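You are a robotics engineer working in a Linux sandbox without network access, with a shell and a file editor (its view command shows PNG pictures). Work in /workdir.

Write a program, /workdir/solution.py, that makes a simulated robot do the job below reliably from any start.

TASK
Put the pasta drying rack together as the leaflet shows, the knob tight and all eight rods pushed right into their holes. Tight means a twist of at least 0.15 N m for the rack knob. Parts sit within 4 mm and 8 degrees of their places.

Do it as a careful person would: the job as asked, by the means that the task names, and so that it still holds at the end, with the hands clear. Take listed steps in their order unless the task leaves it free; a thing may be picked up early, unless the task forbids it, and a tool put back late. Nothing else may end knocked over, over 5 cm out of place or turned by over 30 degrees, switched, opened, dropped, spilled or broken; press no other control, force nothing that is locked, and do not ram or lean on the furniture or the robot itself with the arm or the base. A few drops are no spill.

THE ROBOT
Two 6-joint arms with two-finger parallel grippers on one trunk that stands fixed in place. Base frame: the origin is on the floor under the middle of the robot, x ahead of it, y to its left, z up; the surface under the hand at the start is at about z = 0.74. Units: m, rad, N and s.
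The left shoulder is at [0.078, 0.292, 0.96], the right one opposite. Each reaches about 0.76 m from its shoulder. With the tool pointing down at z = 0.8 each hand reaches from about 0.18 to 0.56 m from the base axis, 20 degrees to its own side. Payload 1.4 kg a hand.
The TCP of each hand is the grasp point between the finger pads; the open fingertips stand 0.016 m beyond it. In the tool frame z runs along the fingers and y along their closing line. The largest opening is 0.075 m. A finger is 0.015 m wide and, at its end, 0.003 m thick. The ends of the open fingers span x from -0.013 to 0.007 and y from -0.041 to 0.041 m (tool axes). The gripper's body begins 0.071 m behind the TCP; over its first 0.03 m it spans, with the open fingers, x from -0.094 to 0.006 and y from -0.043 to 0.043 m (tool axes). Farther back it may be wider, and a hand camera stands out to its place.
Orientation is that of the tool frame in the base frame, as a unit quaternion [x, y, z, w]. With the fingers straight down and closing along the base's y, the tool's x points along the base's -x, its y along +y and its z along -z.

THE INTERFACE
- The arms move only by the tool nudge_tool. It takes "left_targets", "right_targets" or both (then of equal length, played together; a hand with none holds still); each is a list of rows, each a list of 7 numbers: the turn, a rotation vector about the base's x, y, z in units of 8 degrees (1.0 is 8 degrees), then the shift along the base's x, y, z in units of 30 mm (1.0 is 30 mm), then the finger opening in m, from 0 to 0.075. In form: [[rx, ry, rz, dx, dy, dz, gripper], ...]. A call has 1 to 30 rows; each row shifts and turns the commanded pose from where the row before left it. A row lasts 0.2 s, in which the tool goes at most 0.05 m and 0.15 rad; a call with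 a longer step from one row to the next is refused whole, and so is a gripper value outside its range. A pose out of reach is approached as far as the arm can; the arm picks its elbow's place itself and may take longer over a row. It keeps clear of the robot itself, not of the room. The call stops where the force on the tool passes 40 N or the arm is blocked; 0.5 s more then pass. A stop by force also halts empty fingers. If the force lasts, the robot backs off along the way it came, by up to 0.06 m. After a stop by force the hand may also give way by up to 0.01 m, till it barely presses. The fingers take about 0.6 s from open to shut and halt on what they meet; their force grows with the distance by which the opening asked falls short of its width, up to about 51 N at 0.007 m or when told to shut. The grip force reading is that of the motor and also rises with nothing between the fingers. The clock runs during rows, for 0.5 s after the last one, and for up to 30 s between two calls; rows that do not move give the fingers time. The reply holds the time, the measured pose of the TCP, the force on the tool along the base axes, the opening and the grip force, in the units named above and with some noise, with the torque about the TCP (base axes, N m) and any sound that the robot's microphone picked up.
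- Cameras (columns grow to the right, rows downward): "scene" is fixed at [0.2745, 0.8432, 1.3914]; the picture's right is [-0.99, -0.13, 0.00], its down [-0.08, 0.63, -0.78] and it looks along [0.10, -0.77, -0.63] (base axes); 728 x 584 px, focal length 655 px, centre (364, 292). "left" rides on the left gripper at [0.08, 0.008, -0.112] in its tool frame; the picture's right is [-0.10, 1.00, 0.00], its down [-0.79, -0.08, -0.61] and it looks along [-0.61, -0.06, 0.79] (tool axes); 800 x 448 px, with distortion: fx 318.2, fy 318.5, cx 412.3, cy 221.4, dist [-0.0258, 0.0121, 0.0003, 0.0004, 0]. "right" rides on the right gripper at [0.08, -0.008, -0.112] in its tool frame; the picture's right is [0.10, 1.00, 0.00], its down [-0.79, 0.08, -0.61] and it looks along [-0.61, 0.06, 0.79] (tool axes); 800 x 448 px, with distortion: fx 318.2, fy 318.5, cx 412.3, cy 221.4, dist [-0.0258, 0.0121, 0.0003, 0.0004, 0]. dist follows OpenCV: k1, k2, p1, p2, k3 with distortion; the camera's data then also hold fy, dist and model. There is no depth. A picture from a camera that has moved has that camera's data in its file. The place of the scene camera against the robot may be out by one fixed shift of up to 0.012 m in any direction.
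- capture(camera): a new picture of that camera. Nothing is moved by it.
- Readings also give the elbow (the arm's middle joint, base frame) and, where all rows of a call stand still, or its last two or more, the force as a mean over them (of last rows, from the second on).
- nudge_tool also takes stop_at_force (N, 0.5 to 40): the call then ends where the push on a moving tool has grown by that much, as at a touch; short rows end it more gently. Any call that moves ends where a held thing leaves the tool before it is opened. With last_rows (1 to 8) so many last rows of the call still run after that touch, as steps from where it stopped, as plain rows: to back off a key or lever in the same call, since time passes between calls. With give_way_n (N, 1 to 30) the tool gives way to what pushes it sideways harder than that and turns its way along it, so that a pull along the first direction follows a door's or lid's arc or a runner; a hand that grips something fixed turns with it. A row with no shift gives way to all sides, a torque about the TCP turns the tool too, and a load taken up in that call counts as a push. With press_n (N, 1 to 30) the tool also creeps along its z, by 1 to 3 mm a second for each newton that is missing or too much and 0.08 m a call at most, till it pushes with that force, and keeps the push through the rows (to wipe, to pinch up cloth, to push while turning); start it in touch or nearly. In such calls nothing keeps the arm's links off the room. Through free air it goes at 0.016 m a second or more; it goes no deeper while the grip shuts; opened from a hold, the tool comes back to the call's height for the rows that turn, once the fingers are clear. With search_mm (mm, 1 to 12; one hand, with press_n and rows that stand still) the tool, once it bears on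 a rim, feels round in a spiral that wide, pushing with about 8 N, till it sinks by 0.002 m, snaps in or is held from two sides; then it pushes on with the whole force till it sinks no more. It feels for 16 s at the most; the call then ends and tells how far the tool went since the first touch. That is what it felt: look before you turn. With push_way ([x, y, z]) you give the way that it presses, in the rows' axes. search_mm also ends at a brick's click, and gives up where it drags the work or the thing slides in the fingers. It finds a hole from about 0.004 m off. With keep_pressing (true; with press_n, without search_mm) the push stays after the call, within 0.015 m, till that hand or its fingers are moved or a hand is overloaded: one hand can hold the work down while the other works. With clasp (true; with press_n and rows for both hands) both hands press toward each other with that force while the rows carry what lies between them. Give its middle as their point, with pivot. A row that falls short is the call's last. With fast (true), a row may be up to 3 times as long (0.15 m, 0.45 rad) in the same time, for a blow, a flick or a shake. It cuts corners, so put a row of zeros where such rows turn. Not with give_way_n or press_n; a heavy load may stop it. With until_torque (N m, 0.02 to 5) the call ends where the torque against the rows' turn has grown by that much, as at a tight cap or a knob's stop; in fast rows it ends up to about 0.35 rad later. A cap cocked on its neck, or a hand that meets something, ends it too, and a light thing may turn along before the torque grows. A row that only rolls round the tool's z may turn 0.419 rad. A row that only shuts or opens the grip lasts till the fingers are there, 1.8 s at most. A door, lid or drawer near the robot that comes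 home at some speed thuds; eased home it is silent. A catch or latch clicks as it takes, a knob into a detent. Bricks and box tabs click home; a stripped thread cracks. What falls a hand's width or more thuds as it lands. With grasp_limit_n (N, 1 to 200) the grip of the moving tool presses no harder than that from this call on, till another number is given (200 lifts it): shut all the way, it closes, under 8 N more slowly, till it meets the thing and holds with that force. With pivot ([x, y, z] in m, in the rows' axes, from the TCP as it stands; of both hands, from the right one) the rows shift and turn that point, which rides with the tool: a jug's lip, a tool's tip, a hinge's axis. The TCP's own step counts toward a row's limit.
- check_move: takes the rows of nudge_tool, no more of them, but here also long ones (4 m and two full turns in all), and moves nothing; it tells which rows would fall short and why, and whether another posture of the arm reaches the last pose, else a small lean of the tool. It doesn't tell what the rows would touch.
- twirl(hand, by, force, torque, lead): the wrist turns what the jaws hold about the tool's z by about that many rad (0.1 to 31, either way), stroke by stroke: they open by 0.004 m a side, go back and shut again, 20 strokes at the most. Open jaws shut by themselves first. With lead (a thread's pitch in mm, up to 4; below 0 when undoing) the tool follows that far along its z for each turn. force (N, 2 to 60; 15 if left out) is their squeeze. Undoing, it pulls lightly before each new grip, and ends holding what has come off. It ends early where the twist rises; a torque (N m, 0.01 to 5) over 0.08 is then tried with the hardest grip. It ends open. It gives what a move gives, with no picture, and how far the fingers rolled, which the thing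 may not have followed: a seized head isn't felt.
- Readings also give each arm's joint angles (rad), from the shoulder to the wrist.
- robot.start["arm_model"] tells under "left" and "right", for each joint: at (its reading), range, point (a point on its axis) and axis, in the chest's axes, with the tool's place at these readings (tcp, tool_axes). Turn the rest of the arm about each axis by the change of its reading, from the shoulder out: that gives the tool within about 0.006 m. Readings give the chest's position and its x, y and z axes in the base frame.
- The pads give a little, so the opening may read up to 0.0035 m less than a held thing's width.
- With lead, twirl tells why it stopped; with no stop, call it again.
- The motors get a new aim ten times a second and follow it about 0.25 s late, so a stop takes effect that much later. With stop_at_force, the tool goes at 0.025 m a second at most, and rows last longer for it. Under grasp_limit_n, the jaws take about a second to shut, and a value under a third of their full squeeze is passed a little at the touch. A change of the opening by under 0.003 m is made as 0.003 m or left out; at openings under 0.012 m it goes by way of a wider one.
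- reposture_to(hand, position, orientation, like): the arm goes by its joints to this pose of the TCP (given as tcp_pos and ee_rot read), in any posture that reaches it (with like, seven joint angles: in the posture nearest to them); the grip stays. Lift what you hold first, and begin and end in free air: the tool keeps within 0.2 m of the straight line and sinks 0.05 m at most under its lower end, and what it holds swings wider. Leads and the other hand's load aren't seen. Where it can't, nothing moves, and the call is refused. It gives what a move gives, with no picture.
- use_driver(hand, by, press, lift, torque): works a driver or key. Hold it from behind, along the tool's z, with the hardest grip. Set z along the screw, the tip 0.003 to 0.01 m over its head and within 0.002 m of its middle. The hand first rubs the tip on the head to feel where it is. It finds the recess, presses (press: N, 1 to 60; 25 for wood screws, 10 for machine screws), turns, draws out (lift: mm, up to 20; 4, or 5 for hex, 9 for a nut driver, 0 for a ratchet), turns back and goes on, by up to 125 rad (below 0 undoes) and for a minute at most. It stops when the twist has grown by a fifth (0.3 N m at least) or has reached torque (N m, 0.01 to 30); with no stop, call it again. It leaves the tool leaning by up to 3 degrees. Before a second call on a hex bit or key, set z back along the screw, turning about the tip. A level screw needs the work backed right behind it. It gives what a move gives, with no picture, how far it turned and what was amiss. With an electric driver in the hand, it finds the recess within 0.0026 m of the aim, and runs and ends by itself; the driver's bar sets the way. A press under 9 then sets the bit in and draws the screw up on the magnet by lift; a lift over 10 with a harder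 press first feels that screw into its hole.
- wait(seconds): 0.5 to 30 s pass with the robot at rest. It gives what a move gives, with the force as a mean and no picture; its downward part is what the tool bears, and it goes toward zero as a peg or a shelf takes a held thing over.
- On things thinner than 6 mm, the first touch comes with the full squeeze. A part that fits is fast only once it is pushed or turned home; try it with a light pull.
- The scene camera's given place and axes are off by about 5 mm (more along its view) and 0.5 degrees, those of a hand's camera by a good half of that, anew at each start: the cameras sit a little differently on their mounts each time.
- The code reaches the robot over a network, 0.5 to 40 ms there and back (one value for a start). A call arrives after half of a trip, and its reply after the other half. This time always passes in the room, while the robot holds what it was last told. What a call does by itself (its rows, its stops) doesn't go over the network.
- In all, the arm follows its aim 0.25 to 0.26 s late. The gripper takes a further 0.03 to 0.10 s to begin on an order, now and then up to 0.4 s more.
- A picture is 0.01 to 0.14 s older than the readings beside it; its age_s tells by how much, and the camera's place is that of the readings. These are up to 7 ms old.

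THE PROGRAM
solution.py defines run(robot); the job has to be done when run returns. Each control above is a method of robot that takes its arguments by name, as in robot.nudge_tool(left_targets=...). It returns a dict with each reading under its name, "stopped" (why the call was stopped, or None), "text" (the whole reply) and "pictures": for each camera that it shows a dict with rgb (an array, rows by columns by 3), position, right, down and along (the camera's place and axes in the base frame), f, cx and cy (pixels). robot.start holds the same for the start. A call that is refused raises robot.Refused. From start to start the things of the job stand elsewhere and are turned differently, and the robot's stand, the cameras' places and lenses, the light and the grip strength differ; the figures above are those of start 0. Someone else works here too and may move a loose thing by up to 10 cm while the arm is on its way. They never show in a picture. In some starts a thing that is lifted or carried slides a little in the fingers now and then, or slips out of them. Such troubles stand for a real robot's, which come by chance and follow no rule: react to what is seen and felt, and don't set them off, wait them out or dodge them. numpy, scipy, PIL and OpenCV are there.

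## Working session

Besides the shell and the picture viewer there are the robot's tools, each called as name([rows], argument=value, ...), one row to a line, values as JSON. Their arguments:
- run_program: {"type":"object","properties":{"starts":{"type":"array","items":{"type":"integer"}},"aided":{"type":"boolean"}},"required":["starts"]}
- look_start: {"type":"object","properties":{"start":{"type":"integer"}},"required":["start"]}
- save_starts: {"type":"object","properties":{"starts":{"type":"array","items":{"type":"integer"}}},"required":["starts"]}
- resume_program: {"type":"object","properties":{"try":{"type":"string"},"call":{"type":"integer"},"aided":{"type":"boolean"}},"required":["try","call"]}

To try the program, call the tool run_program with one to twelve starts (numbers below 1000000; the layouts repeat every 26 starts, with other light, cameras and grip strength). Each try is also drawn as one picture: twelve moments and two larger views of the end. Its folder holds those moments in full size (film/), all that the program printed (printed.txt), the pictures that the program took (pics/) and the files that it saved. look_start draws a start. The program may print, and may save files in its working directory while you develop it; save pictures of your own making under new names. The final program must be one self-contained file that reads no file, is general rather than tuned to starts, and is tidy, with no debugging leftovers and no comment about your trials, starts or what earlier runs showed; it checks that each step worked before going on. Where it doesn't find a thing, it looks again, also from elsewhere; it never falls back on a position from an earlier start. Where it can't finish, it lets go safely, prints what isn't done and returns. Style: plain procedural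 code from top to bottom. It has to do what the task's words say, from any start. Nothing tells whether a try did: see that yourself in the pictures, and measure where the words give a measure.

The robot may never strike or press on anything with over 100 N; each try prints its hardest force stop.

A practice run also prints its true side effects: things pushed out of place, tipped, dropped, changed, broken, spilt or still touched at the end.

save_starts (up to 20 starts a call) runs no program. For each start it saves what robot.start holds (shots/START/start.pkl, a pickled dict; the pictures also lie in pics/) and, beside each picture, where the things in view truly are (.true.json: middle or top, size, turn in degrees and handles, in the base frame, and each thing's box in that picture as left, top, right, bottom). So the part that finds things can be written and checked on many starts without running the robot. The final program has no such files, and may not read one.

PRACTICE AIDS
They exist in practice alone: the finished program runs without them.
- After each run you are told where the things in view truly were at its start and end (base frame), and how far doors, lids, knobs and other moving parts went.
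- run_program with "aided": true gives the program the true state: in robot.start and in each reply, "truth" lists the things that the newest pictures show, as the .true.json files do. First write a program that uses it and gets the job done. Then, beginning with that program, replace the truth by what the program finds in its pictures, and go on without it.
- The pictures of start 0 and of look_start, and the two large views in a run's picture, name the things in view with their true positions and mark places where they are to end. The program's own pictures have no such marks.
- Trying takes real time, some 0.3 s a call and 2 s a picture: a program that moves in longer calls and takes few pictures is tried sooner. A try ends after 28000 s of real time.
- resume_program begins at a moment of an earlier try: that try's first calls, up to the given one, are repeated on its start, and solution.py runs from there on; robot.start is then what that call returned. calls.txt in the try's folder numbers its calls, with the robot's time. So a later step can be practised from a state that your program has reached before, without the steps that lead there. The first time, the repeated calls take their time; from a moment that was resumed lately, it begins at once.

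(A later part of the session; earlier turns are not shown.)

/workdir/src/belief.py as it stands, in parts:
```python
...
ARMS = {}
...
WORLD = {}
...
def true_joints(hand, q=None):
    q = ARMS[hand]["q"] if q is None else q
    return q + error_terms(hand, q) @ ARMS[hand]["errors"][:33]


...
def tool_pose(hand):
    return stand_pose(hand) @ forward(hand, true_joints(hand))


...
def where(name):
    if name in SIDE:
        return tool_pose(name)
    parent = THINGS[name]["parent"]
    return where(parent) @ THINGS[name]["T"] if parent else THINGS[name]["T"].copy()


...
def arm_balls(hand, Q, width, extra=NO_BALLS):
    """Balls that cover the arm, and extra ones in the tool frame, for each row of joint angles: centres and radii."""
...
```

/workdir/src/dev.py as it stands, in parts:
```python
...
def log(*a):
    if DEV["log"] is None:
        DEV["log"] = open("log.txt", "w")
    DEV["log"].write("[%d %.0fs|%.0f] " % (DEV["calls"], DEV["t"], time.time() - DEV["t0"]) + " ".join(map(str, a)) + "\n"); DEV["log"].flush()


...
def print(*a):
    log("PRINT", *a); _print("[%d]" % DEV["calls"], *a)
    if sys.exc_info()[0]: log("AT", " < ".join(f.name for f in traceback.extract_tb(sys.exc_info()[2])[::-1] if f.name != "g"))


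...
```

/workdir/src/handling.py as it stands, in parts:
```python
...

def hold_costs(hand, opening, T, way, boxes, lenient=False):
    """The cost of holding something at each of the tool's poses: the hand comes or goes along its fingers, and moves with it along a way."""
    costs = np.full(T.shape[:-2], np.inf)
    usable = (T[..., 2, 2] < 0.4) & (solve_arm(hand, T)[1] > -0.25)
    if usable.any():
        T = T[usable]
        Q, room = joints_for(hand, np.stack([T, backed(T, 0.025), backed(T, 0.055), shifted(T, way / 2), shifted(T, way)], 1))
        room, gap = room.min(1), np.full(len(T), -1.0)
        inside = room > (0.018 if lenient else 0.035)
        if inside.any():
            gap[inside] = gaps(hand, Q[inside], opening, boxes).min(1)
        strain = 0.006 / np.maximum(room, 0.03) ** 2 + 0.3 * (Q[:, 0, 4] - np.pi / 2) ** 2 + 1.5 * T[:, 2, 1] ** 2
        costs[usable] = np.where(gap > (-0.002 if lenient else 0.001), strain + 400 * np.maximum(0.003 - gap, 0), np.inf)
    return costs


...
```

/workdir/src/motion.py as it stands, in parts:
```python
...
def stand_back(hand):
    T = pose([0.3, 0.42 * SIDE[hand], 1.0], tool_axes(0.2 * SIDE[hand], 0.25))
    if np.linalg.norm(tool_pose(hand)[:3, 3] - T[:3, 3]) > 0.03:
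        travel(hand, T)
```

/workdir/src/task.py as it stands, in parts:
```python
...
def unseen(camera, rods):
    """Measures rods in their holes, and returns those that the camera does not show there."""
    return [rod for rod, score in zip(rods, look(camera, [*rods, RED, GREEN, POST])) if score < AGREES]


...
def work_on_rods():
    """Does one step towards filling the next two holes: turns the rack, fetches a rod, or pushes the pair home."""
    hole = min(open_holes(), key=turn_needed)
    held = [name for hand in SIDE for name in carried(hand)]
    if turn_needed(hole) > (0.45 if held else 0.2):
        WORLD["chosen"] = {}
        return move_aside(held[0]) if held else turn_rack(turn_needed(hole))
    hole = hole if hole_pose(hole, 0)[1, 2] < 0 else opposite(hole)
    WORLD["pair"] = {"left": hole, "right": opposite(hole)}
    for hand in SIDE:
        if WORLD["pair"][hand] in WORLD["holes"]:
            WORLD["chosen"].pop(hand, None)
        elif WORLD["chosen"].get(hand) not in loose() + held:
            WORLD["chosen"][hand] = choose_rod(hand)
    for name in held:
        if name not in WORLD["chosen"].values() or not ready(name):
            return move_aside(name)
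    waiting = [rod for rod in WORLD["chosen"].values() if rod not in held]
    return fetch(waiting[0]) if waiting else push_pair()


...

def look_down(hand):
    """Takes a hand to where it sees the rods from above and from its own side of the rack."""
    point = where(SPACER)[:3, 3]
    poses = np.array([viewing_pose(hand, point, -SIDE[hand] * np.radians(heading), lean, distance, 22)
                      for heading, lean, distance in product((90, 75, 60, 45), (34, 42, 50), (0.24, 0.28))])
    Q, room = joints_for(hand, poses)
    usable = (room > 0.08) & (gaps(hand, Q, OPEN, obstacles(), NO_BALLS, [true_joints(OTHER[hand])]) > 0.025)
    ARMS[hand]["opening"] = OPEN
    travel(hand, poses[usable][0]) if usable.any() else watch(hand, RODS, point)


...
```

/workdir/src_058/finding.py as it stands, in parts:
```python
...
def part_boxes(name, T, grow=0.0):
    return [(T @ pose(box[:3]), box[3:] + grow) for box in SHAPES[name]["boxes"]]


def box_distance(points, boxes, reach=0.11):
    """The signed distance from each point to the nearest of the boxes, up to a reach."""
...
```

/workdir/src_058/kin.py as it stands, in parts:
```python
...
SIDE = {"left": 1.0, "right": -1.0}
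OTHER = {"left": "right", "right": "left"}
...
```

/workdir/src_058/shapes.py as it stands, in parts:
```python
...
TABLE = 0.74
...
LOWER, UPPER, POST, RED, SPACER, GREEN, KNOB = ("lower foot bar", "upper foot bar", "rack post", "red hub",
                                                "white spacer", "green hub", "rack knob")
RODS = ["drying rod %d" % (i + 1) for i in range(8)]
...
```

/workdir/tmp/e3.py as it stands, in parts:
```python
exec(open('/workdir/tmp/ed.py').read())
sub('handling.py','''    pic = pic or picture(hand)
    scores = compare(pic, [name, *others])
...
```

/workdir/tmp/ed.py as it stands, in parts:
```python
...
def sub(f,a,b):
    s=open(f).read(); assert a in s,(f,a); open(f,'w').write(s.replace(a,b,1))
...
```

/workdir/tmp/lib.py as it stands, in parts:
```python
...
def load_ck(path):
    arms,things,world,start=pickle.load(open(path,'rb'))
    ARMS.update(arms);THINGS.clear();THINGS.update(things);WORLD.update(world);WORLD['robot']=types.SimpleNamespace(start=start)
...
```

View /workdir/tmp/m.png

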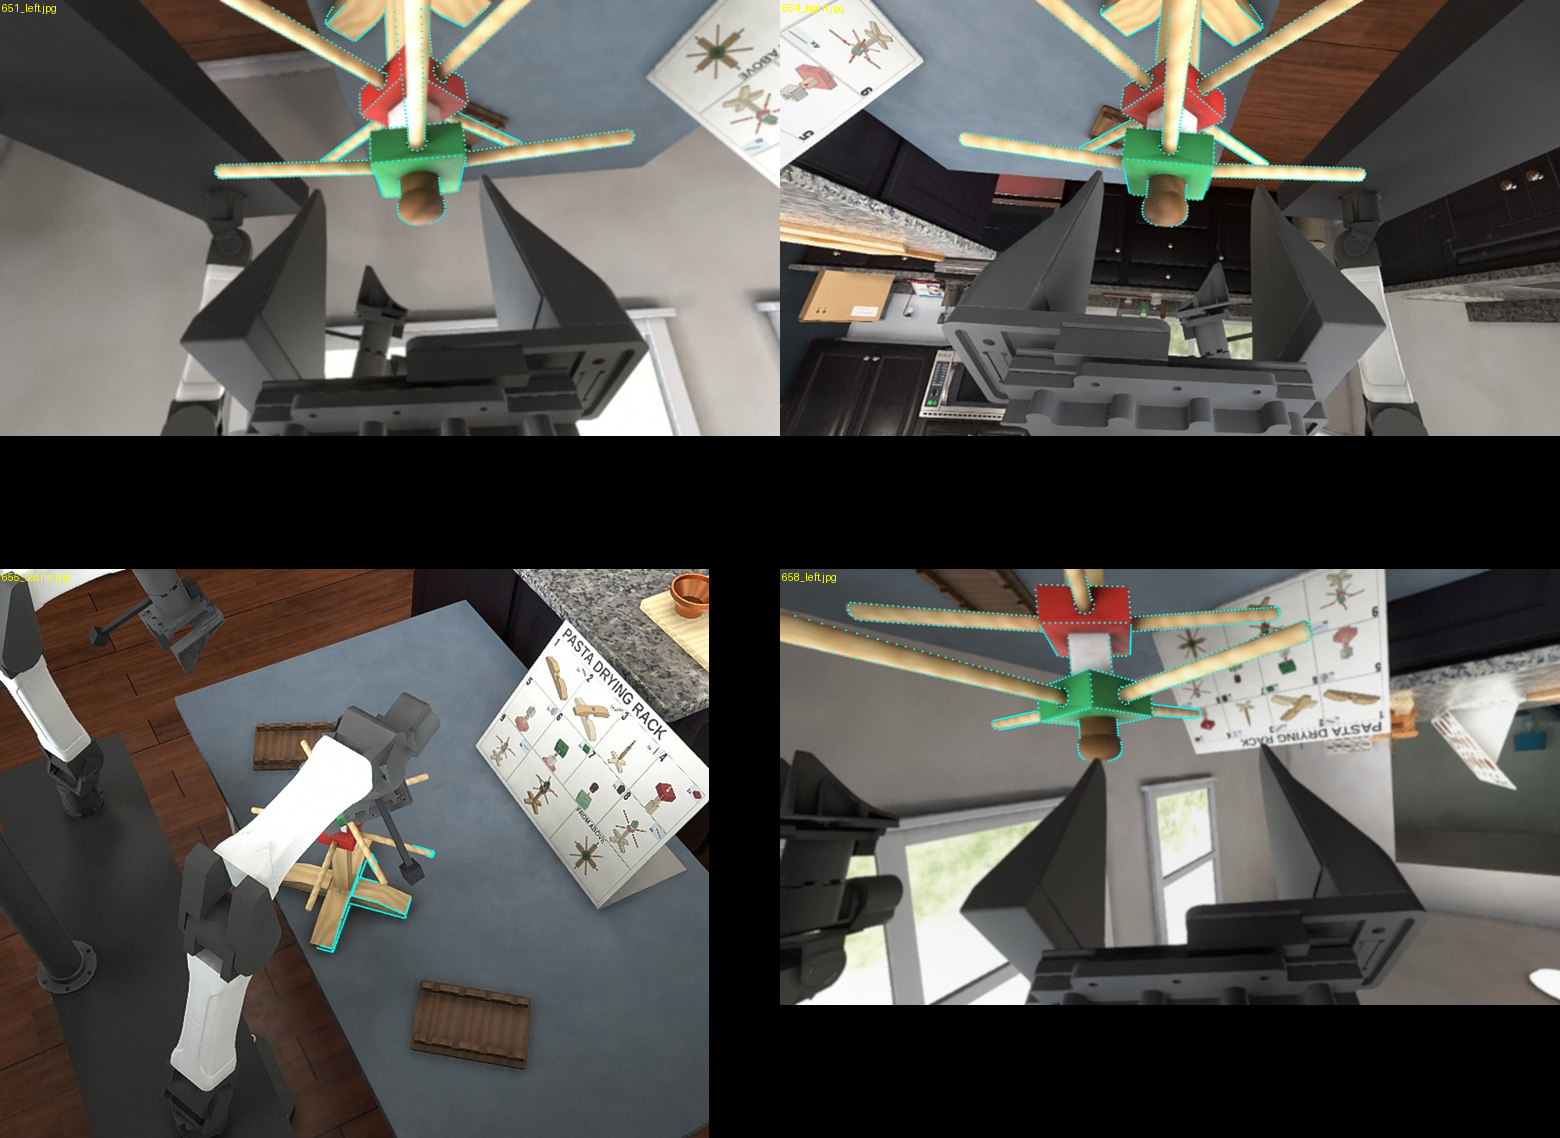

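```bash
cd /workdir; cat > tmp/e4.py <<'E'
exec(open('/workdir/tmp/ed.py').read())
sub('task.py','''def look_down(hand):
    """Takes a hand to where it sees the rods from above and from its own side of the rack."""''','''def look_down(hand, widest):
    """Takes a hand to where it sees the rods from above and from its own side of the rack, as far round as it can up to a heading."""''')
sub('task.py','product((90, 75, 60, 45), (34, 42, 50), (0.24, 0.28))','product(range(widest, 20, -15), (34, 42, 50), (0.24, 0.28))')
sub('task.py','''    for hand in SIDE:
        stand_back(OTHER[hand])
        look_down(hand)
        doubtful &= set(unseen(hand, RODS))
''','''    for widest, hand in product((90, 68), SIDE):
        if widest == 90 or doubtful:
            stand_back(OTHER[hand])
            look_down(hand, widest)
            doubtful &= set(unseen(hand, RODS))
''')
E
python3 tmp/e4.py; (OMP_NUM_THREADS=1 python3 tmp/dry.py n 0 1 2 3 4 5 6 7 8 9 10 11 12 > tmp/d0.txt 2>&1 & OMP_NUM_THREADS=1 python3 tmp/dry.py n 13 14 15 16 17 18 19 20 21 22 23 24 25 > tmp/d1.txt 2>&1; wait); cat tmp/d0.txt tmp/d1.txt | cut -c1-420
```

```text
0 None site [ 0.4  -0.01] 12s sim609 calls324 pics150 LOl0.2 > UPr0.1 POl1.7 REl0.7 SPr0.2 GRr0.3 KNr0.2 T turn45 r1l0.2 r5r0.2 = turn90 r2l0.2 r6r0.2 = turn45 r3l0.3 r7r0.2 = turn90 r4l0.4 r8r0.3 = n0.0 n0.0 n0.8 n0.2 n2.1 n0.1 n0.1 n0.3 R R R L L L L L OK
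1 None site [ 0.41 -0.  ] 12s sim615 calls335 pics155 UPl0.1 > LOr0.2 > UPl0.1 POl0.3 REl0.2 SPr0.2 GRr0.3 KNr0.2 T turn45 r1l0.2 r7r0.2 = turn90 r2l0.2 r6r0.2 = turn45 r3l0.2 r5r0.3 = turn90 r4l0.2 r8r0.3 = n0.0 n0.0 n0.0 n0.2 n2.2 n0.1 n0.1 n2.2 R R R L L L L L OK
2 None site [ 0.41 -0.  ] 12s sim624 calls333 pics155 LOr0.2 > UPr0.1 POl0.5 > POl0.4 REr0.2 SPr0.2 GRr0.6 KNr0.2 T turn45 r1l0.2 r5r0.2 = turn90 r2l0.2 r6r0.2 = turn45 r3l0.2 r7r0.3 = turn90 r4l0.3 r8r0.3 = n0.8 n0.0 n0.8 n0.2 n0.1 n0.1 n0.3 n0.3 R R R R L L L L OK
3 None site [ 0.41 -0.  ] 14s sim638 calls345 pics160 UPr0.1 > LOl0.3 > UPr0.2 POl0.9 > POl0.6 REr0.1 SPr0.9 GRr0.4 KNr0.1 T turn45 r1l0.2 r5r0.2 = turn90 r2l0.2 r6r0.2 = turn45 r3l0.3 r7r0.3 = turn90 r4l0.3 r8r0.6 = n0.8 n0.0 n0.0 n0.2 n0.1 n0.1 n2.2 n2.2 R R R R R L L L OK
4 None site [ 0.43 -0.  ] 15s sim628 calls333 pics155 UPr0.1 > LOr0.3 > UPr0.3 POl0.6 REr0.3 SPr1.0 GRl1.2 KNr0.1 T turn45 r1l0.2 r5r0.2 = turn90 r2l0.2 r6r0.2 = turn45 r3l0.4 r7r0.3 = turn90 r4l0.6 r8r0.3 = n0.9 n0.1 n0.9 n0.2 n0.1 n0.1 n0.3 n3.0 R R R R L L L L OK
5 None site [ 0.41 -0.  ] 13s sim639 calls343 pics160 UPr0.1 > LOr0.2 > UPr0.2 POl0.6 > POl0.3 REl0.2 SPr0.2 GRr3.8 KNr0.1 T turn45 r1l0.2 r5r0.2 = turn90 r2l0.2 r6r0.2 = turn45 r3l0.4 r7r0.3 = turn90 r4l0.7 r8r0.3 = n0.0 n0.0 n0.8 n0.2 n2.2 n0.1 n0.1 n2.2 R R R L L L L L OK
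6 None site [ 0.41 -0.  ] 15s sim631 calls335 pics155 UPr0.1 > LOl0.3 > UPr0.2 POl0.4 REr1.1 SPl0.2 GRl0.4 KNr0.1 T turn45 r1l0.2 r5r0.2 = turn90 r2l0.3 r6r0.2 = turn45 r3l0.4 r7r0.3 = turn90 r4l0.7 r8r0.3 = n0.8 n0.0 n0.0 n0.2 n0.1 n0.1 n2.2 n0.3 R R R R L L L L OK
7 None site [ 0.41 -0.  ] 13s sim626 calls331 pics153 DRAW(GR,r,hook,lean54,tilt-38,100) LOr0.5 > UPl0.1 POl0.3 REr0.2 SPl0.8 GRr0.6 KNr0.2 T turn45 r1l0.2 r5r0.2 = turn90 r2l0.2 r6r0.2 = turn45 r3l0.3 r7r0.3 = turn90 r4l0.3 r8r0.6 = n0.0 n0.0 n0.0 n0.2 n0.1 n0.1 n2.2 n2.2 R R R R R L L L OK
8 None site [ 0.41 -0.  ] 14s sim645 calls355 pics165 UPl0.1 > SPr0.1 > LOr0.5 > UPl0.1 POl0.5 > POl0.6 REr0.8 SPr0.2 GRr0.5 KNr0.2 T turn45 r1l0.2 r5r0.2 = turn90 r2l0.2 r6r0.2 = turn45 r3l0.3 r7r0.3 = turn90 r4l0.3 r8r0.3 = n0.8 n0.0 n0.8 n0.2 n0.1 n0.1 n2.2 n0.3 R R R R R L L L OK
9 None site [ 0.42 -0.02] 17s sim636 calls340 pics158 UPr0.3 > DRAW(SP,r,pinch6,lean52,tilt0,100) LOr0.1 > UPr0.3 POl2.4 REr0.3 SPr0.4 GRr0.3 KNr0.2 T turn45 r1l0.2 r5r0.2 = turn90 r2l0.2 r6r0.2 = turn45 r3l0.4 r7r0.2 = turn90 r4l0.7 r8r0.3 = n0.0 n0.0 n0.0 n0.2 n0.1 n0.1 n2.3 n3.0 R R R R R L L L OK
10 None site [ 0.42 -0.  ] 15s sim633 calls339 pics160 UPl0.2 > LOl0.5 > UPl0.2 POl0.7 > POl0.5 REl1.4 SPl0.2 GRr1.2 KNr0.3 T turn45 r1l0.2 r5r0.2 = turn90 r2l0.2 r6r0.2 = turn45 r3l0.4 r7r0.3 = turn90 r4l0.6 r8r0.4 = n0.0 n0.1 n0.8 n0.2 n0.2 n0.1 n0.1 n0.3 R R R R L L L L OK
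11 None site [ 0.41 -0.  ] 16s sim649 calls344 pics160 UPr0.2 > POr2.5 > LOr0.1 > UPl0.2 POr0.4 REr0.9 SPr0.2 GRl0.3 KNr0.2 T turn45 r1l0.2 r5r0.2 = turn90 r2l0.2 r6r0.2 = turn45 r3l0.3 r7r0.3 = turn90 r4l0.8 r8r0.5 = n0.8 n0.0 n0.8 n0.2 n0.1 n0.1 n2.2 n0.3 R R R R L L L L OK
12 None site [0.43 0.01] 14s sim608 calls329 pics155 LOr0.2 > UPr0.9 > UPr0.6 POl0.4 REl3.1 SPl0.1 GRr0.4 KNr0.2 T turn45 r2l0.2 r6r0.2 = turn90 r1l0.2 r5r0.2 = turn45 r3l0.3 r7r0.3 = turn90 r4l0.3 r8r0.3 = n0.8 n0.1 n0.0 n0.2 n3.0 n0.1 n0.1 n0.2 R R R R L L L L OK
13 None site [ 0.48 -0.  ] 13s sim650 calls348 pics163 UPl0.2 > DRAW(SP,l,hook,lean54,tilt-38,100) LOr1.0 > UPl0.1 POl1.1 > POl0.5 REr0.2 SPl2.0 GRr0.9 KNl2.8 T turn45 r1l0.3 r5r0.3 = turn90 r2l0.3 r6r0.3 = turn45 r3l0.5 r7r0.5 = turn90 r4l0.8 r8r0.7 = n1.5 n0.1 n0.1 n0.4 n0.1 n0.0 n4.2 n0.5 R R R R R L L L OK
14 None site [ 0.43 -0.  ] 15s sim618 calls334 pics155 REr0.1 > LOr0.2 > UPl0.1 POl0.3 REr0.1 SPr0.3 GRl0.3 KNr0.1 T turn45 r2l0.2 r5r0.2 = turn90 r1l0.2 r6r0.2 = turn45 r3l0.3 r7r0.3 = turn90 r4l0.4 r8r0.3 = n0.0 n0.1 n0.9 n0.2 n0.1 n0.1 n0.3 n0.2 R R R R L L L L OK
15 None site [ 0.42 -0.  ] 18s sim654 calls357 pics168 UPl0.1 > GRr0.2 > DRAW(LO,l,hook,lean34,tilt0,40) LOl0.6 > UPl0.1 POl0.6 > POl0.5 REr0.4 SPl0.9 GRr0.4 KNr2.8 T turn45 r1l0.2 r5r0.2 = turn90 r2l0.2 r6r0.2 = turn45 r3l0.3 r7r0.3 = turn90 r4l0.3 r8r0.3 = n0.8 n0.1 n0.8 n0.2 n0.1 n0.1 n2.8 n0.3 R R R R R L L L OK
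16 None site [ 0.38 -0.02] 11s sim600 calls322 pics150 LOl0.9 > UPl0.3 POl0.3 REr0.9 SPr0.1 GRr0.3 KNr0.1 T turn45 r1l0.2 r5r0.2 = turn90 r2l0.2 r6r0.2 = turn45 r3l0.2 r7r0.2 = turn90 r4l0.3 r8r0.2 = n0.5 n0.0 n0.0 n0.2 n0.1 n0.1 n0.1 n0.3 R R R L L L L L OK
17 None site [ 0.41 -0.03] 14s sim627 calls335 pics155 GRl0.2 > LOr0.1 > UPl0.1 POl1.0 REr0.6 SPr0.2 GRl0.5 KNr0.1 T turn45 r1l0.2 r5r0.2 = turn90 r2l0.2 r6r0.2 = turn45 r3l0.3 r7r0.3 = turn90 r4l0.4 r8r0.3 = n0.0 n0.0 n0.0 n0.2 n0.1 n0.1 n2.0 n0.2 R R R R R L L L OK
18 None site [ 0.41 -0.  ] 13s sim615 calls334 pics155 UPr0.1 > LOr0.1 > UPl0.1 POl2.3 REr0.9 SPl0.4 GRr0.3 KNr0.2 T turn45 r3l0.2 r5r0.2 = turn90 r2l0.2 r6r0.2 = turn45 r4l0.3 r7r0.3 = turn90 r1l0.3 r8r0.3 = n0.8 n0.0 n0.8 n0.2 n0.1 n0.1 n0.3 n0.3 R R R R R L L L OK
19 None site [ 0.41 -0.  ] 19s sim665 calls347 pics161 DRAW(SP,r,hole,lean58,tilt-52,100) DRAW(GR,r,hook,lean50,tilt23,100) LOr0.3 > UPr0.3 POl1.4 > POl1.0 REr0.3 SPr0.3 GRr0.4 KNr0.2 T turn45 r1l0.2 r5r0.2 = turn90 r2l0.2 r6r0.2 = turn45 r3l0.3 r7r0.3 = turn90 r4l0.3 r8r0.4 = n0.8 n0.0 n0.0 n0.2 n0.1 n0.1 n0.1 n0.3 R R R R L L L L OK
20 None site [ 0.41 -0.  ] 13s sim618 calls340 pics158 UPl0.1 > DRAW(LO,l,hook,lean50,tilt-23,100) LOl0.7 > UPl0.1 POl1.3 REl0.2 SPl0.2 GRr0.3 KNr0.3 T turn45 r1l0.2 r5r0.2 = turn90 r2l0.2 r6r0.2 = turn45 r3l0.3 r7r0.3 = turn90 r4l0.3 r8r0.3 = n0.8 n0.0 n0.8 n0.2 n0.3 n0.1 n0.1 n0.3 R R R R L L L L OK
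21 None site [ 0.41 -0.  ] 14s sim618 calls335 pics155 UPl0.2 > LOr1.2 > UPl0.2 POl0.7 REr0.3 SPl0.3 GRr3.2 KNr0.3 T turn45 r1l0.2 r5r0.2 = turn90 r2l0.3 r6r0.2 = turn45 r3l0.6 r7r0.3 = turn90 r4l0.9 r8r0.4 = n0.8 n0.0 n0.0 n0.2 n0.1 n0.1 n0.1 n0.3 R R R R L L L L OK
22 None site [ 0.41 -0.  ] 15s sim628 calls334 pics155 POl0.4 > LOl0.2 > UPr0.1 POl0.4 REr0.1 SPr0.2 GRr0.4 KNr0.1 T turn45 r1l0.2 r5r0.2 = turn90 r2l0.2 r6r0.2 = turn45 r3l0.3 r7r0.2 = turn90 r4l0.3 r8r0.2 = n0.8 n0.0 n0.8 n0.2 n0.1 n0.1 n0.3 n0.3 R R R R L L L L OK
23 None site [ 0.44 -0.01] 14s sim632 calls334 pics155 LOr0.1 > UPl0.1 POl0.6 > POl0.3 REr0.1 SPr0.6 GRr0.3 KNr0.2 T turn45 r4l0.2 r5r0.2 = turn90 r3l0.2 r6r0.2 = turn45 r2l0.4 r7r0.3 = turn90 r1l0.4 r8r0.3 = n0.9 n0.1 n1.3 n0.4 n0.1 n0.0 n3.5 n0.4 R R R R L L L L OK
24 None site [ 0.43 -0.  ] 15s sim669 calls355 pics165 UPl0.2 > SPl0.4 > LOr0.3 > UPl0.2 POl0.9 > POl0.8 REr0.8 SPl0.3 GRr0.8 KNr0.2 T turn45 r1l0.2 r5r0.2 = turn90 r2l0.3 r6r0.2 = turn45 r3l0.4 r7r0.3 = turn90 r4l0.7 r8r0.4 = n0.0 n0.1 n0.0 n0.2 n0.1 n0.1 n0.2 n0.2 R R R R L L L L OK
25 None site [ 0.4  -0.02] 16s sim611 calls333 pics155 REl0.3 > LOl0.3 > UPl0.1 POl0.3 REl0.3 SPr0.2 GRl0.3 KNr0.2 T turn45 r1l0.2 r5r0.2 = turn90 r2l0.2 r6r0.2 = turn45 r3l0.3 r7r0.2 = turn90 r4l0.3 r8r0.3 = n0.0 n0.1 n0.0 n0.2 n2.2 n0.1 n0.1 n0.2 R R R R L L L L OK
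```

```bash
cd /workdir; cat > tmp/near_set.py <<'E'
exec(open('/workdir/tmp/lib.py').read())
import glob,re,os
for r in sorted(glob.glob('/workdir/runs/058_*')+glob.glob('/workdir/runs/04[789]_*')):
    L=open(r+'/log.txt').read().split('\n'); out=[]; want=None
    for a in L:
        m=re.match(r'\[(\d+) .*TAKE_HOLD (left|right) (\w+)',a)
        if m: want=(m[2],m[3],2)
        m=re.match(r'\[(\d+) .*see (left|right)',a)
        if m and want and m[2]==want[0]:
            try: load_ck(r+'/ck/%03d_m.pkl'%int(m[1]))
            except Exception: continue
            hand=want[0]
            if POST in WORLD['rack'] and want[1] not in ('LO','UP') and tool_pose(hand)[2,3]<0.86:
                boxes=[b for n in WORLD['rack'][2:]+list(WORLD['holes'].values()) for b in part_boxes(n,where(n))]
                c,rad=arm_balls(hand,[true_joints(hand)],ARMS[hand]['width'])
                g=(box_distance(c[0],boxes)-rad).min()
                if g<0.03: out.append('%s%s:%.0f'%(want[1],hand[0],g*1e3))
            want=(want[0],want[1],1) if want[2]==2 else None
    if out: print(os.path.basename(r),*out)
E
OMP_NUM_THREADS=1 python3 tmp/near_set.py
```

```text
047_start26 REl:22 GRr:9 GRr:18
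047_start27 REl:26
047_start59 SPr:25 SPr:12
048_start108 r1l:21
048_start115 r2l:16 r1l:9 r1l:15
048_start116 REl:12
048_start118 SPr:27
048_start26 REl:23 GRr:9 GRr:17
048_start28 GRr:30
048_start50 r2l:18 r1l:11
048_start59 SPr:23 SPr:9
049_start121 r1l:22
049_start122 r4l:12 r1l:16
049_start131 REl:25 SPr:26 SPr:24
049_start139 r1l:29
058_start264 r1l:17
058_start272 REr:15
058_start274 SPr:21
058_start284 SPr:15 SPr:-4
```

```bash
cd /workdir; cat > tmp/e5.py <<'E'
exec(open('/workdir/tmp/ed.py').read())
sub('handling.py','''def hold_costs(hand, opening, T, way, boxes, lenient=False):''','''def crowding(hand, Q, opening):
    """For each line of joint angles, the cost of passing close by the post and what it bears, which a touch could upset."""
    boxes = [box for name in WORLD["rack"][2:] + list(WORLD["holes"].values()) for box in part_boxes(name, where(name))]
    centres, radii = arm_balls(hand, Q.reshape(-1, 6), opening)
    return 150 * np.maximum(0.03 - (box_distance(centres, boxes) - radii).reshape(len(Q), -1).min(1), 0)


def hold_costs(hand, opening, T, way, boxes, lenient=False):''')
sub('handling.py','''        costs[usable] = np.where(gap >''','''        on_table = inside & (T[:, 2, 3] < TABLE + 0.05) & (POST in WORLD["rack"])
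        if on_table.any():
            strain[on_table] += crowding(hand, Q[on_table], opening)
        costs[usable] = np.where(gap >''')
E
python3 tmp/e5.py; (OMP_NUM_THREADS=1 python3 tmp/dry.py n 0 1 2 3 4 5 6 7 8 9 10 11 12 > tmp/d0b.txt 2>&1 & OMP_NUM_THREADS=1 python3 tmp/dry.py n 13 14 15 16 17 18 19 20 21 22 23 24 25 > tmp/d1b.txt 2>&1; wait); cat tmp/d0b.txt tmp/d1b.txt | sed 's/ = n[0-9].* \([^ ]*\)$/ \1/; s/None site \[[^]]*\]//; s/calls[0-9]* pics[0-9]*//; s/ = turn[0-9]*//g'
```

```text
0  13s sim607  LOl0.2 > UPr0.1 POl1.7 REl0.7 SPr0.2 GRl0.6 KNr0.2 T turn45 r1l0.2 r5r0.2 r2l0.2 r6r0.2 r3l0.3 r7r0.2 r4l0.4 r8r0.3 OK
1  13s sim618  UPl0.1 > LOr0.2 > UPl0.1 POl0.3 REl0.2 SPr2.4 GRr0.3 KNr0.2 T turn45 r1l0.2 r7r0.2 r2l0.2 r6r0.2 r3l0.2 r5r0.3 r4l0.2 r8r0.3 OK
2  12s sim621  LOr0.2 > UPr0.1 POl0.5 > POl0.4 REr0.2 SPr0.2 GRr0.6 KNr0.2 T turn45 r1l0.2 r5r0.2 r2l0.2 r6r0.2 r3l0.2 r7r0.3 r4l0.3 r8r0.3 OK
3  14s sim633  UPr0.1 > LOl0.3 > UPr0.2 POl0.9 > POl0.6 REr0.1 SPr0.9 GRr0.4 KNr0.1 T turn45 r1l0.2 r5r0.2 r2l0.2 r6r0.2 r3l0.3 r7r0.3 r4l0.3 r8r0.6 OK
4  14s sim628  UPr0.1 > LOr0.3 > UPr0.3 POl0.6 REr0.3 SPr1.0 GRl1.2 KNr0.1 T turn45 r1l0.2 r5r0.2 r2l0.2 r6r0.2 r3l0.4 r7r0.3 r4l0.7 r8r0.3 OK
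5  13s sim640  UPr0.1 > LOr0.2 > UPr0.2 POl0.6 > POl0.3 REl0.2 SPr0.2 GRr3.8 KNr0.1 T turn45 r1l0.2 r5r0.2 r2l0.2 r6r0.2 r3l0.4 r7r0.3 r4l0.7 r8r0.3 OK
6  12s sim628  UPr0.1 > LOl0.3 > UPr0.2 POl0.4 REr1.1 SPl0.2 GRl0.4 KNr0.1 T turn45 r1l0.2 r5r0.2 r2l0.3 r6r0.2 r3l0.4 r7r0.3 r4l0.7 r8r0.3 OK
7  13s sim622  DRAW(GR,r,hook,lean54,tilt-38,100) LOr0.5 > UPl0.1 POl0.3 REr0.2 SPr0.8 GRr0.6 KNr0.2 T turn45 r1l0.2 r5r0.2 r2l0.2 r6r0.2 r3l0.3 r7r0.4 r4l0.3 r8r0.6 OK
8  15s sim641  UPl0.1 > SPr0.1 > LOr0.5 > UPl0.1 POl0.5 > POl0.6 REr0.8 SPr0.3 GRr0.5 KNr0.2 T turn45 r1l0.2 r5r0.2 r2l0.2 r6r0.2 r3l0.3 r7r0.3 r4l0.3 r8r0.3 OK
9  15s sim639  UPr0.3 > DRAW(SP,r,pinch6,lean52,tilt0,100) LOr0.1 > UPr0.3 POl2.4 REr0.3 SPr0.4 GRr0.3 KNr0.2 T turn45 r1l0.2 r5r0.2 r2l0.2 r6r0.2 r3l0.4 r7r0.2 r4l0.7 r8r0.3 OK
10  16s sim634  UPl0.2 > LOl0.5 > UPl0.2 POl0.7 > POl0.5 REl1.4 SPl0.2 GRr1.2 KNr0.3 T turn45 r1l0.2 r5r0.2 r2l0.2 r6r0.2 r3l0.4 r7r0.3 r4l0.6 r8r0.4 OK
11  14s sim651  UPr0.2 > POr2.5 > LOr0.1 > UPl0.2 POr0.4 REr0.9 SPr0.2 GRl0.3 KNr0.2 T turn45 r1l0.2 r5r0.2 r2l0.2 r6r0.2 r3l0.6 r7r0.3 r4l1.8 r8r0.5 OK
12  15s sim622  LOr0.2 > UPr0.9 > UPr0.6 POl0.4 REl1.6 > REr0.2 SPl0.1 GRr0.4 KNr0.2 T turn45 r2l0.2 r6r0.2 r1l0.2 r5r0.2 r3l0.3 r7r0.3 r4l0.3 r8r0.3 OK
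13  14s sim648  UPl0.2 > DRAW(SP,l,hook,lean54,tilt-38,100) LOr1.0 > UPl0.1 POl1.1 > POl0.5 REr0.2 SPl2.0 GRr0.9 KNl2.8 T turn45 r1l0.3 r5r0.3 r2l0.3 r6r0.3 r3l0.5 r7r0.5 r4l0.8 r8r0.7 OK
14  12s sim620  REr0.1 > LOr0.2 > UPl0.1 POl0.3 REr0.1 SPr1.4 GRl0.3 KNr0.1 T turn45 r2l0.2 r5r0.2 r1l0.2 r6r0.2 r3l0.3 r7r0.3 r4l0.4 r8r0.3 OK
15  14s sim652  UPl0.1 > GRr0.2 > DRAW(LO,l,hook,lean34,tilt0,40) LOl0.6 > UPl0.1 POl0.6 > POl0.5 REr0.4 SPl0.9 GRr0.4 KNr2.8 T turn45 r1l0.2 r5r0.2 r2l0.2 r6r0.2 r3l0.3 r7r0.3 r4l0.3 r8r0.3 OK
16  13s sim606  LOl0.9 > UPl0.3 POl0.3 REr0.9 SPr0.1 GRr0.3 KNr0.1 T turn45 r1l0.2 r5r0.2 r2l0.2 r6r0.2 r3l0.2 r7r0.2 r4l0.3 r8r0.2 OK
17  15s sim626  GRl0.2 > LOr0.1 > UPl0.1 POl1.0 REr0.6 SPr0.2 GRl0.5 KNr0.1 T turn45 r1l0.2 r5r0.2 r2l0.2 r6r0.2 r3l0.3 r7r0.3 r4l0.6 r8r0.3 OK
18  12s sim614  UPr0.1 > LOr0.1 > UPl0.1 POl2.3 REr0.9 SPl0.4 GRr0.3 KNr0.2 T turn45 r3l0.2 r5r0.2 r2l0.2 r6r0.2 r4l0.3 r7r0.3 r1l0.3 r8r0.3 OK
19  16s sim663  DRAW(SP,r,hole,lean58,tilt-52,100) DRAW(GR,r,hook,lean50,tilt23,100) LOr0.3 > UPr0.3 POl1.4 > POl1.0 REr0.3 SPr0.3 GRr0.4 KNr0.2 T turn45 r1l0.2 r5r0.2 r2l0.2 r6r0.2 r3l0.3 r7r0.3 r4l0.3 r8r0.4 OK
20  14s sim614  UPl0.1 > DRAW(LO,l,hook,lean50,tilt-23,100) LOl0.7 > UPl0.1 POl1.3 REl0.2 SPl0.2 GRr0.3 KNr0.3 T turn45 r1l0.2 r5r0.2 r2l0.2 r6r0.2 r3l0.3 r7r0.3 r4l0.3 r8r0.3 OK
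21  12s sim615  UPl0.2 > LOr1.2 > UPl0.2 POl0.7 REr0.3 SPl0.3 GRr3.2 KNr0.3 T turn45 r1l0.2 r5r0.2 r2l0.3 r6r0.2 r3l0.6 r7r0.3 r4l0.9 r8r0.4 OK
22  12s sim627  POl0.4 > LOl0.2 > UPr0.1 POl0.4 REr0.1 SPr0.2 GRr0.4 KNr0.1 T turn45 r1l0.2 r5r0.2 r2l0.2 r6r0.2 r3l0.3 r7r0.2 r4l0.3 r8r0.2 OK
23  14s sim622  LOr0.1 > UPl0.1 POl0.6 > POl0.3 REr0.1 SPr1.2 GRr0.3 KNr0.2 T turn45 r4l0.2 r5r0.2 r3l0.2 r6r0.2 r2l0.4 r7r0.3 r1l0.4 r8r0.3 OK
24  15s sim669  UPl0.2 > SPl0.4 > LOr0.3 > UPl0.2 POl0.9 > POl0.8 REr0.8 SPl0.3 GRr0.8 KNr0.2 T turn45 r1l0.2 r5r0.2 r2l0.3 r6r0.2 r3l0.4 r7r0.3 r4l0.9 r8r0.4 OK
25  14s sim611  REl0.3 > LOl0.3 > UPl0.1 POl0.3 REl1.2 SPr0.2 GRl0.3 KNr0.2 T turn45 r1l0.2 r5r0.2 r2l0.2 r6r0.2 r3l0.3 r7r0.2 r4l0.3 r8r0.3 OK
```

```bash
cd /workdir && ls && cat build.sh && wc -l src/*.py && ls -d 0* | tail -5
```

```text
__pycache__
build.sh
mont.py
old
pics
runs
shots
solution.py
src
src_047
src_049
src_056
src_058
start0
tmp
#!/bin/bash
# build.sh            final program
# build.sh dev [ck]   with logging, optionally resuming from a checkpoint
cd /workdir/src; cat head.py kin.py shapes.py vision.py belief.py finding.py motion.py looking.py handling.py task.py > ../solution.py
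if [ "$1" = dev ]; then cat dev.py >> ../solution.py; echo "RESUME = '${2:+/workdir/runs/$2}'" >> ../solution.py; [ -n "$3" ] && cat $3.py >> ../solution.py; fi
python3 -m py_compile ../solution.py && wc -l ../solution.py
   454 src/belief.py
   195 src/dev.py
   200 src/finding.py
   477 src/handling.py
    12 src/head.py
   162 src/kin.py
   136 src/looking.py
   339 src/motion.py
   159 src/shapes.py
   715 src/task.py
   147 src/vision.py
    14 src/x1.py
     8 src/x2.py
    31 src/x3.py
    16 src/x4.py
    18 src/x5.py
     8 src/x6.py
    12 src/x7.py
  3103 totalls: cannot access '0*': No such file or directory
```

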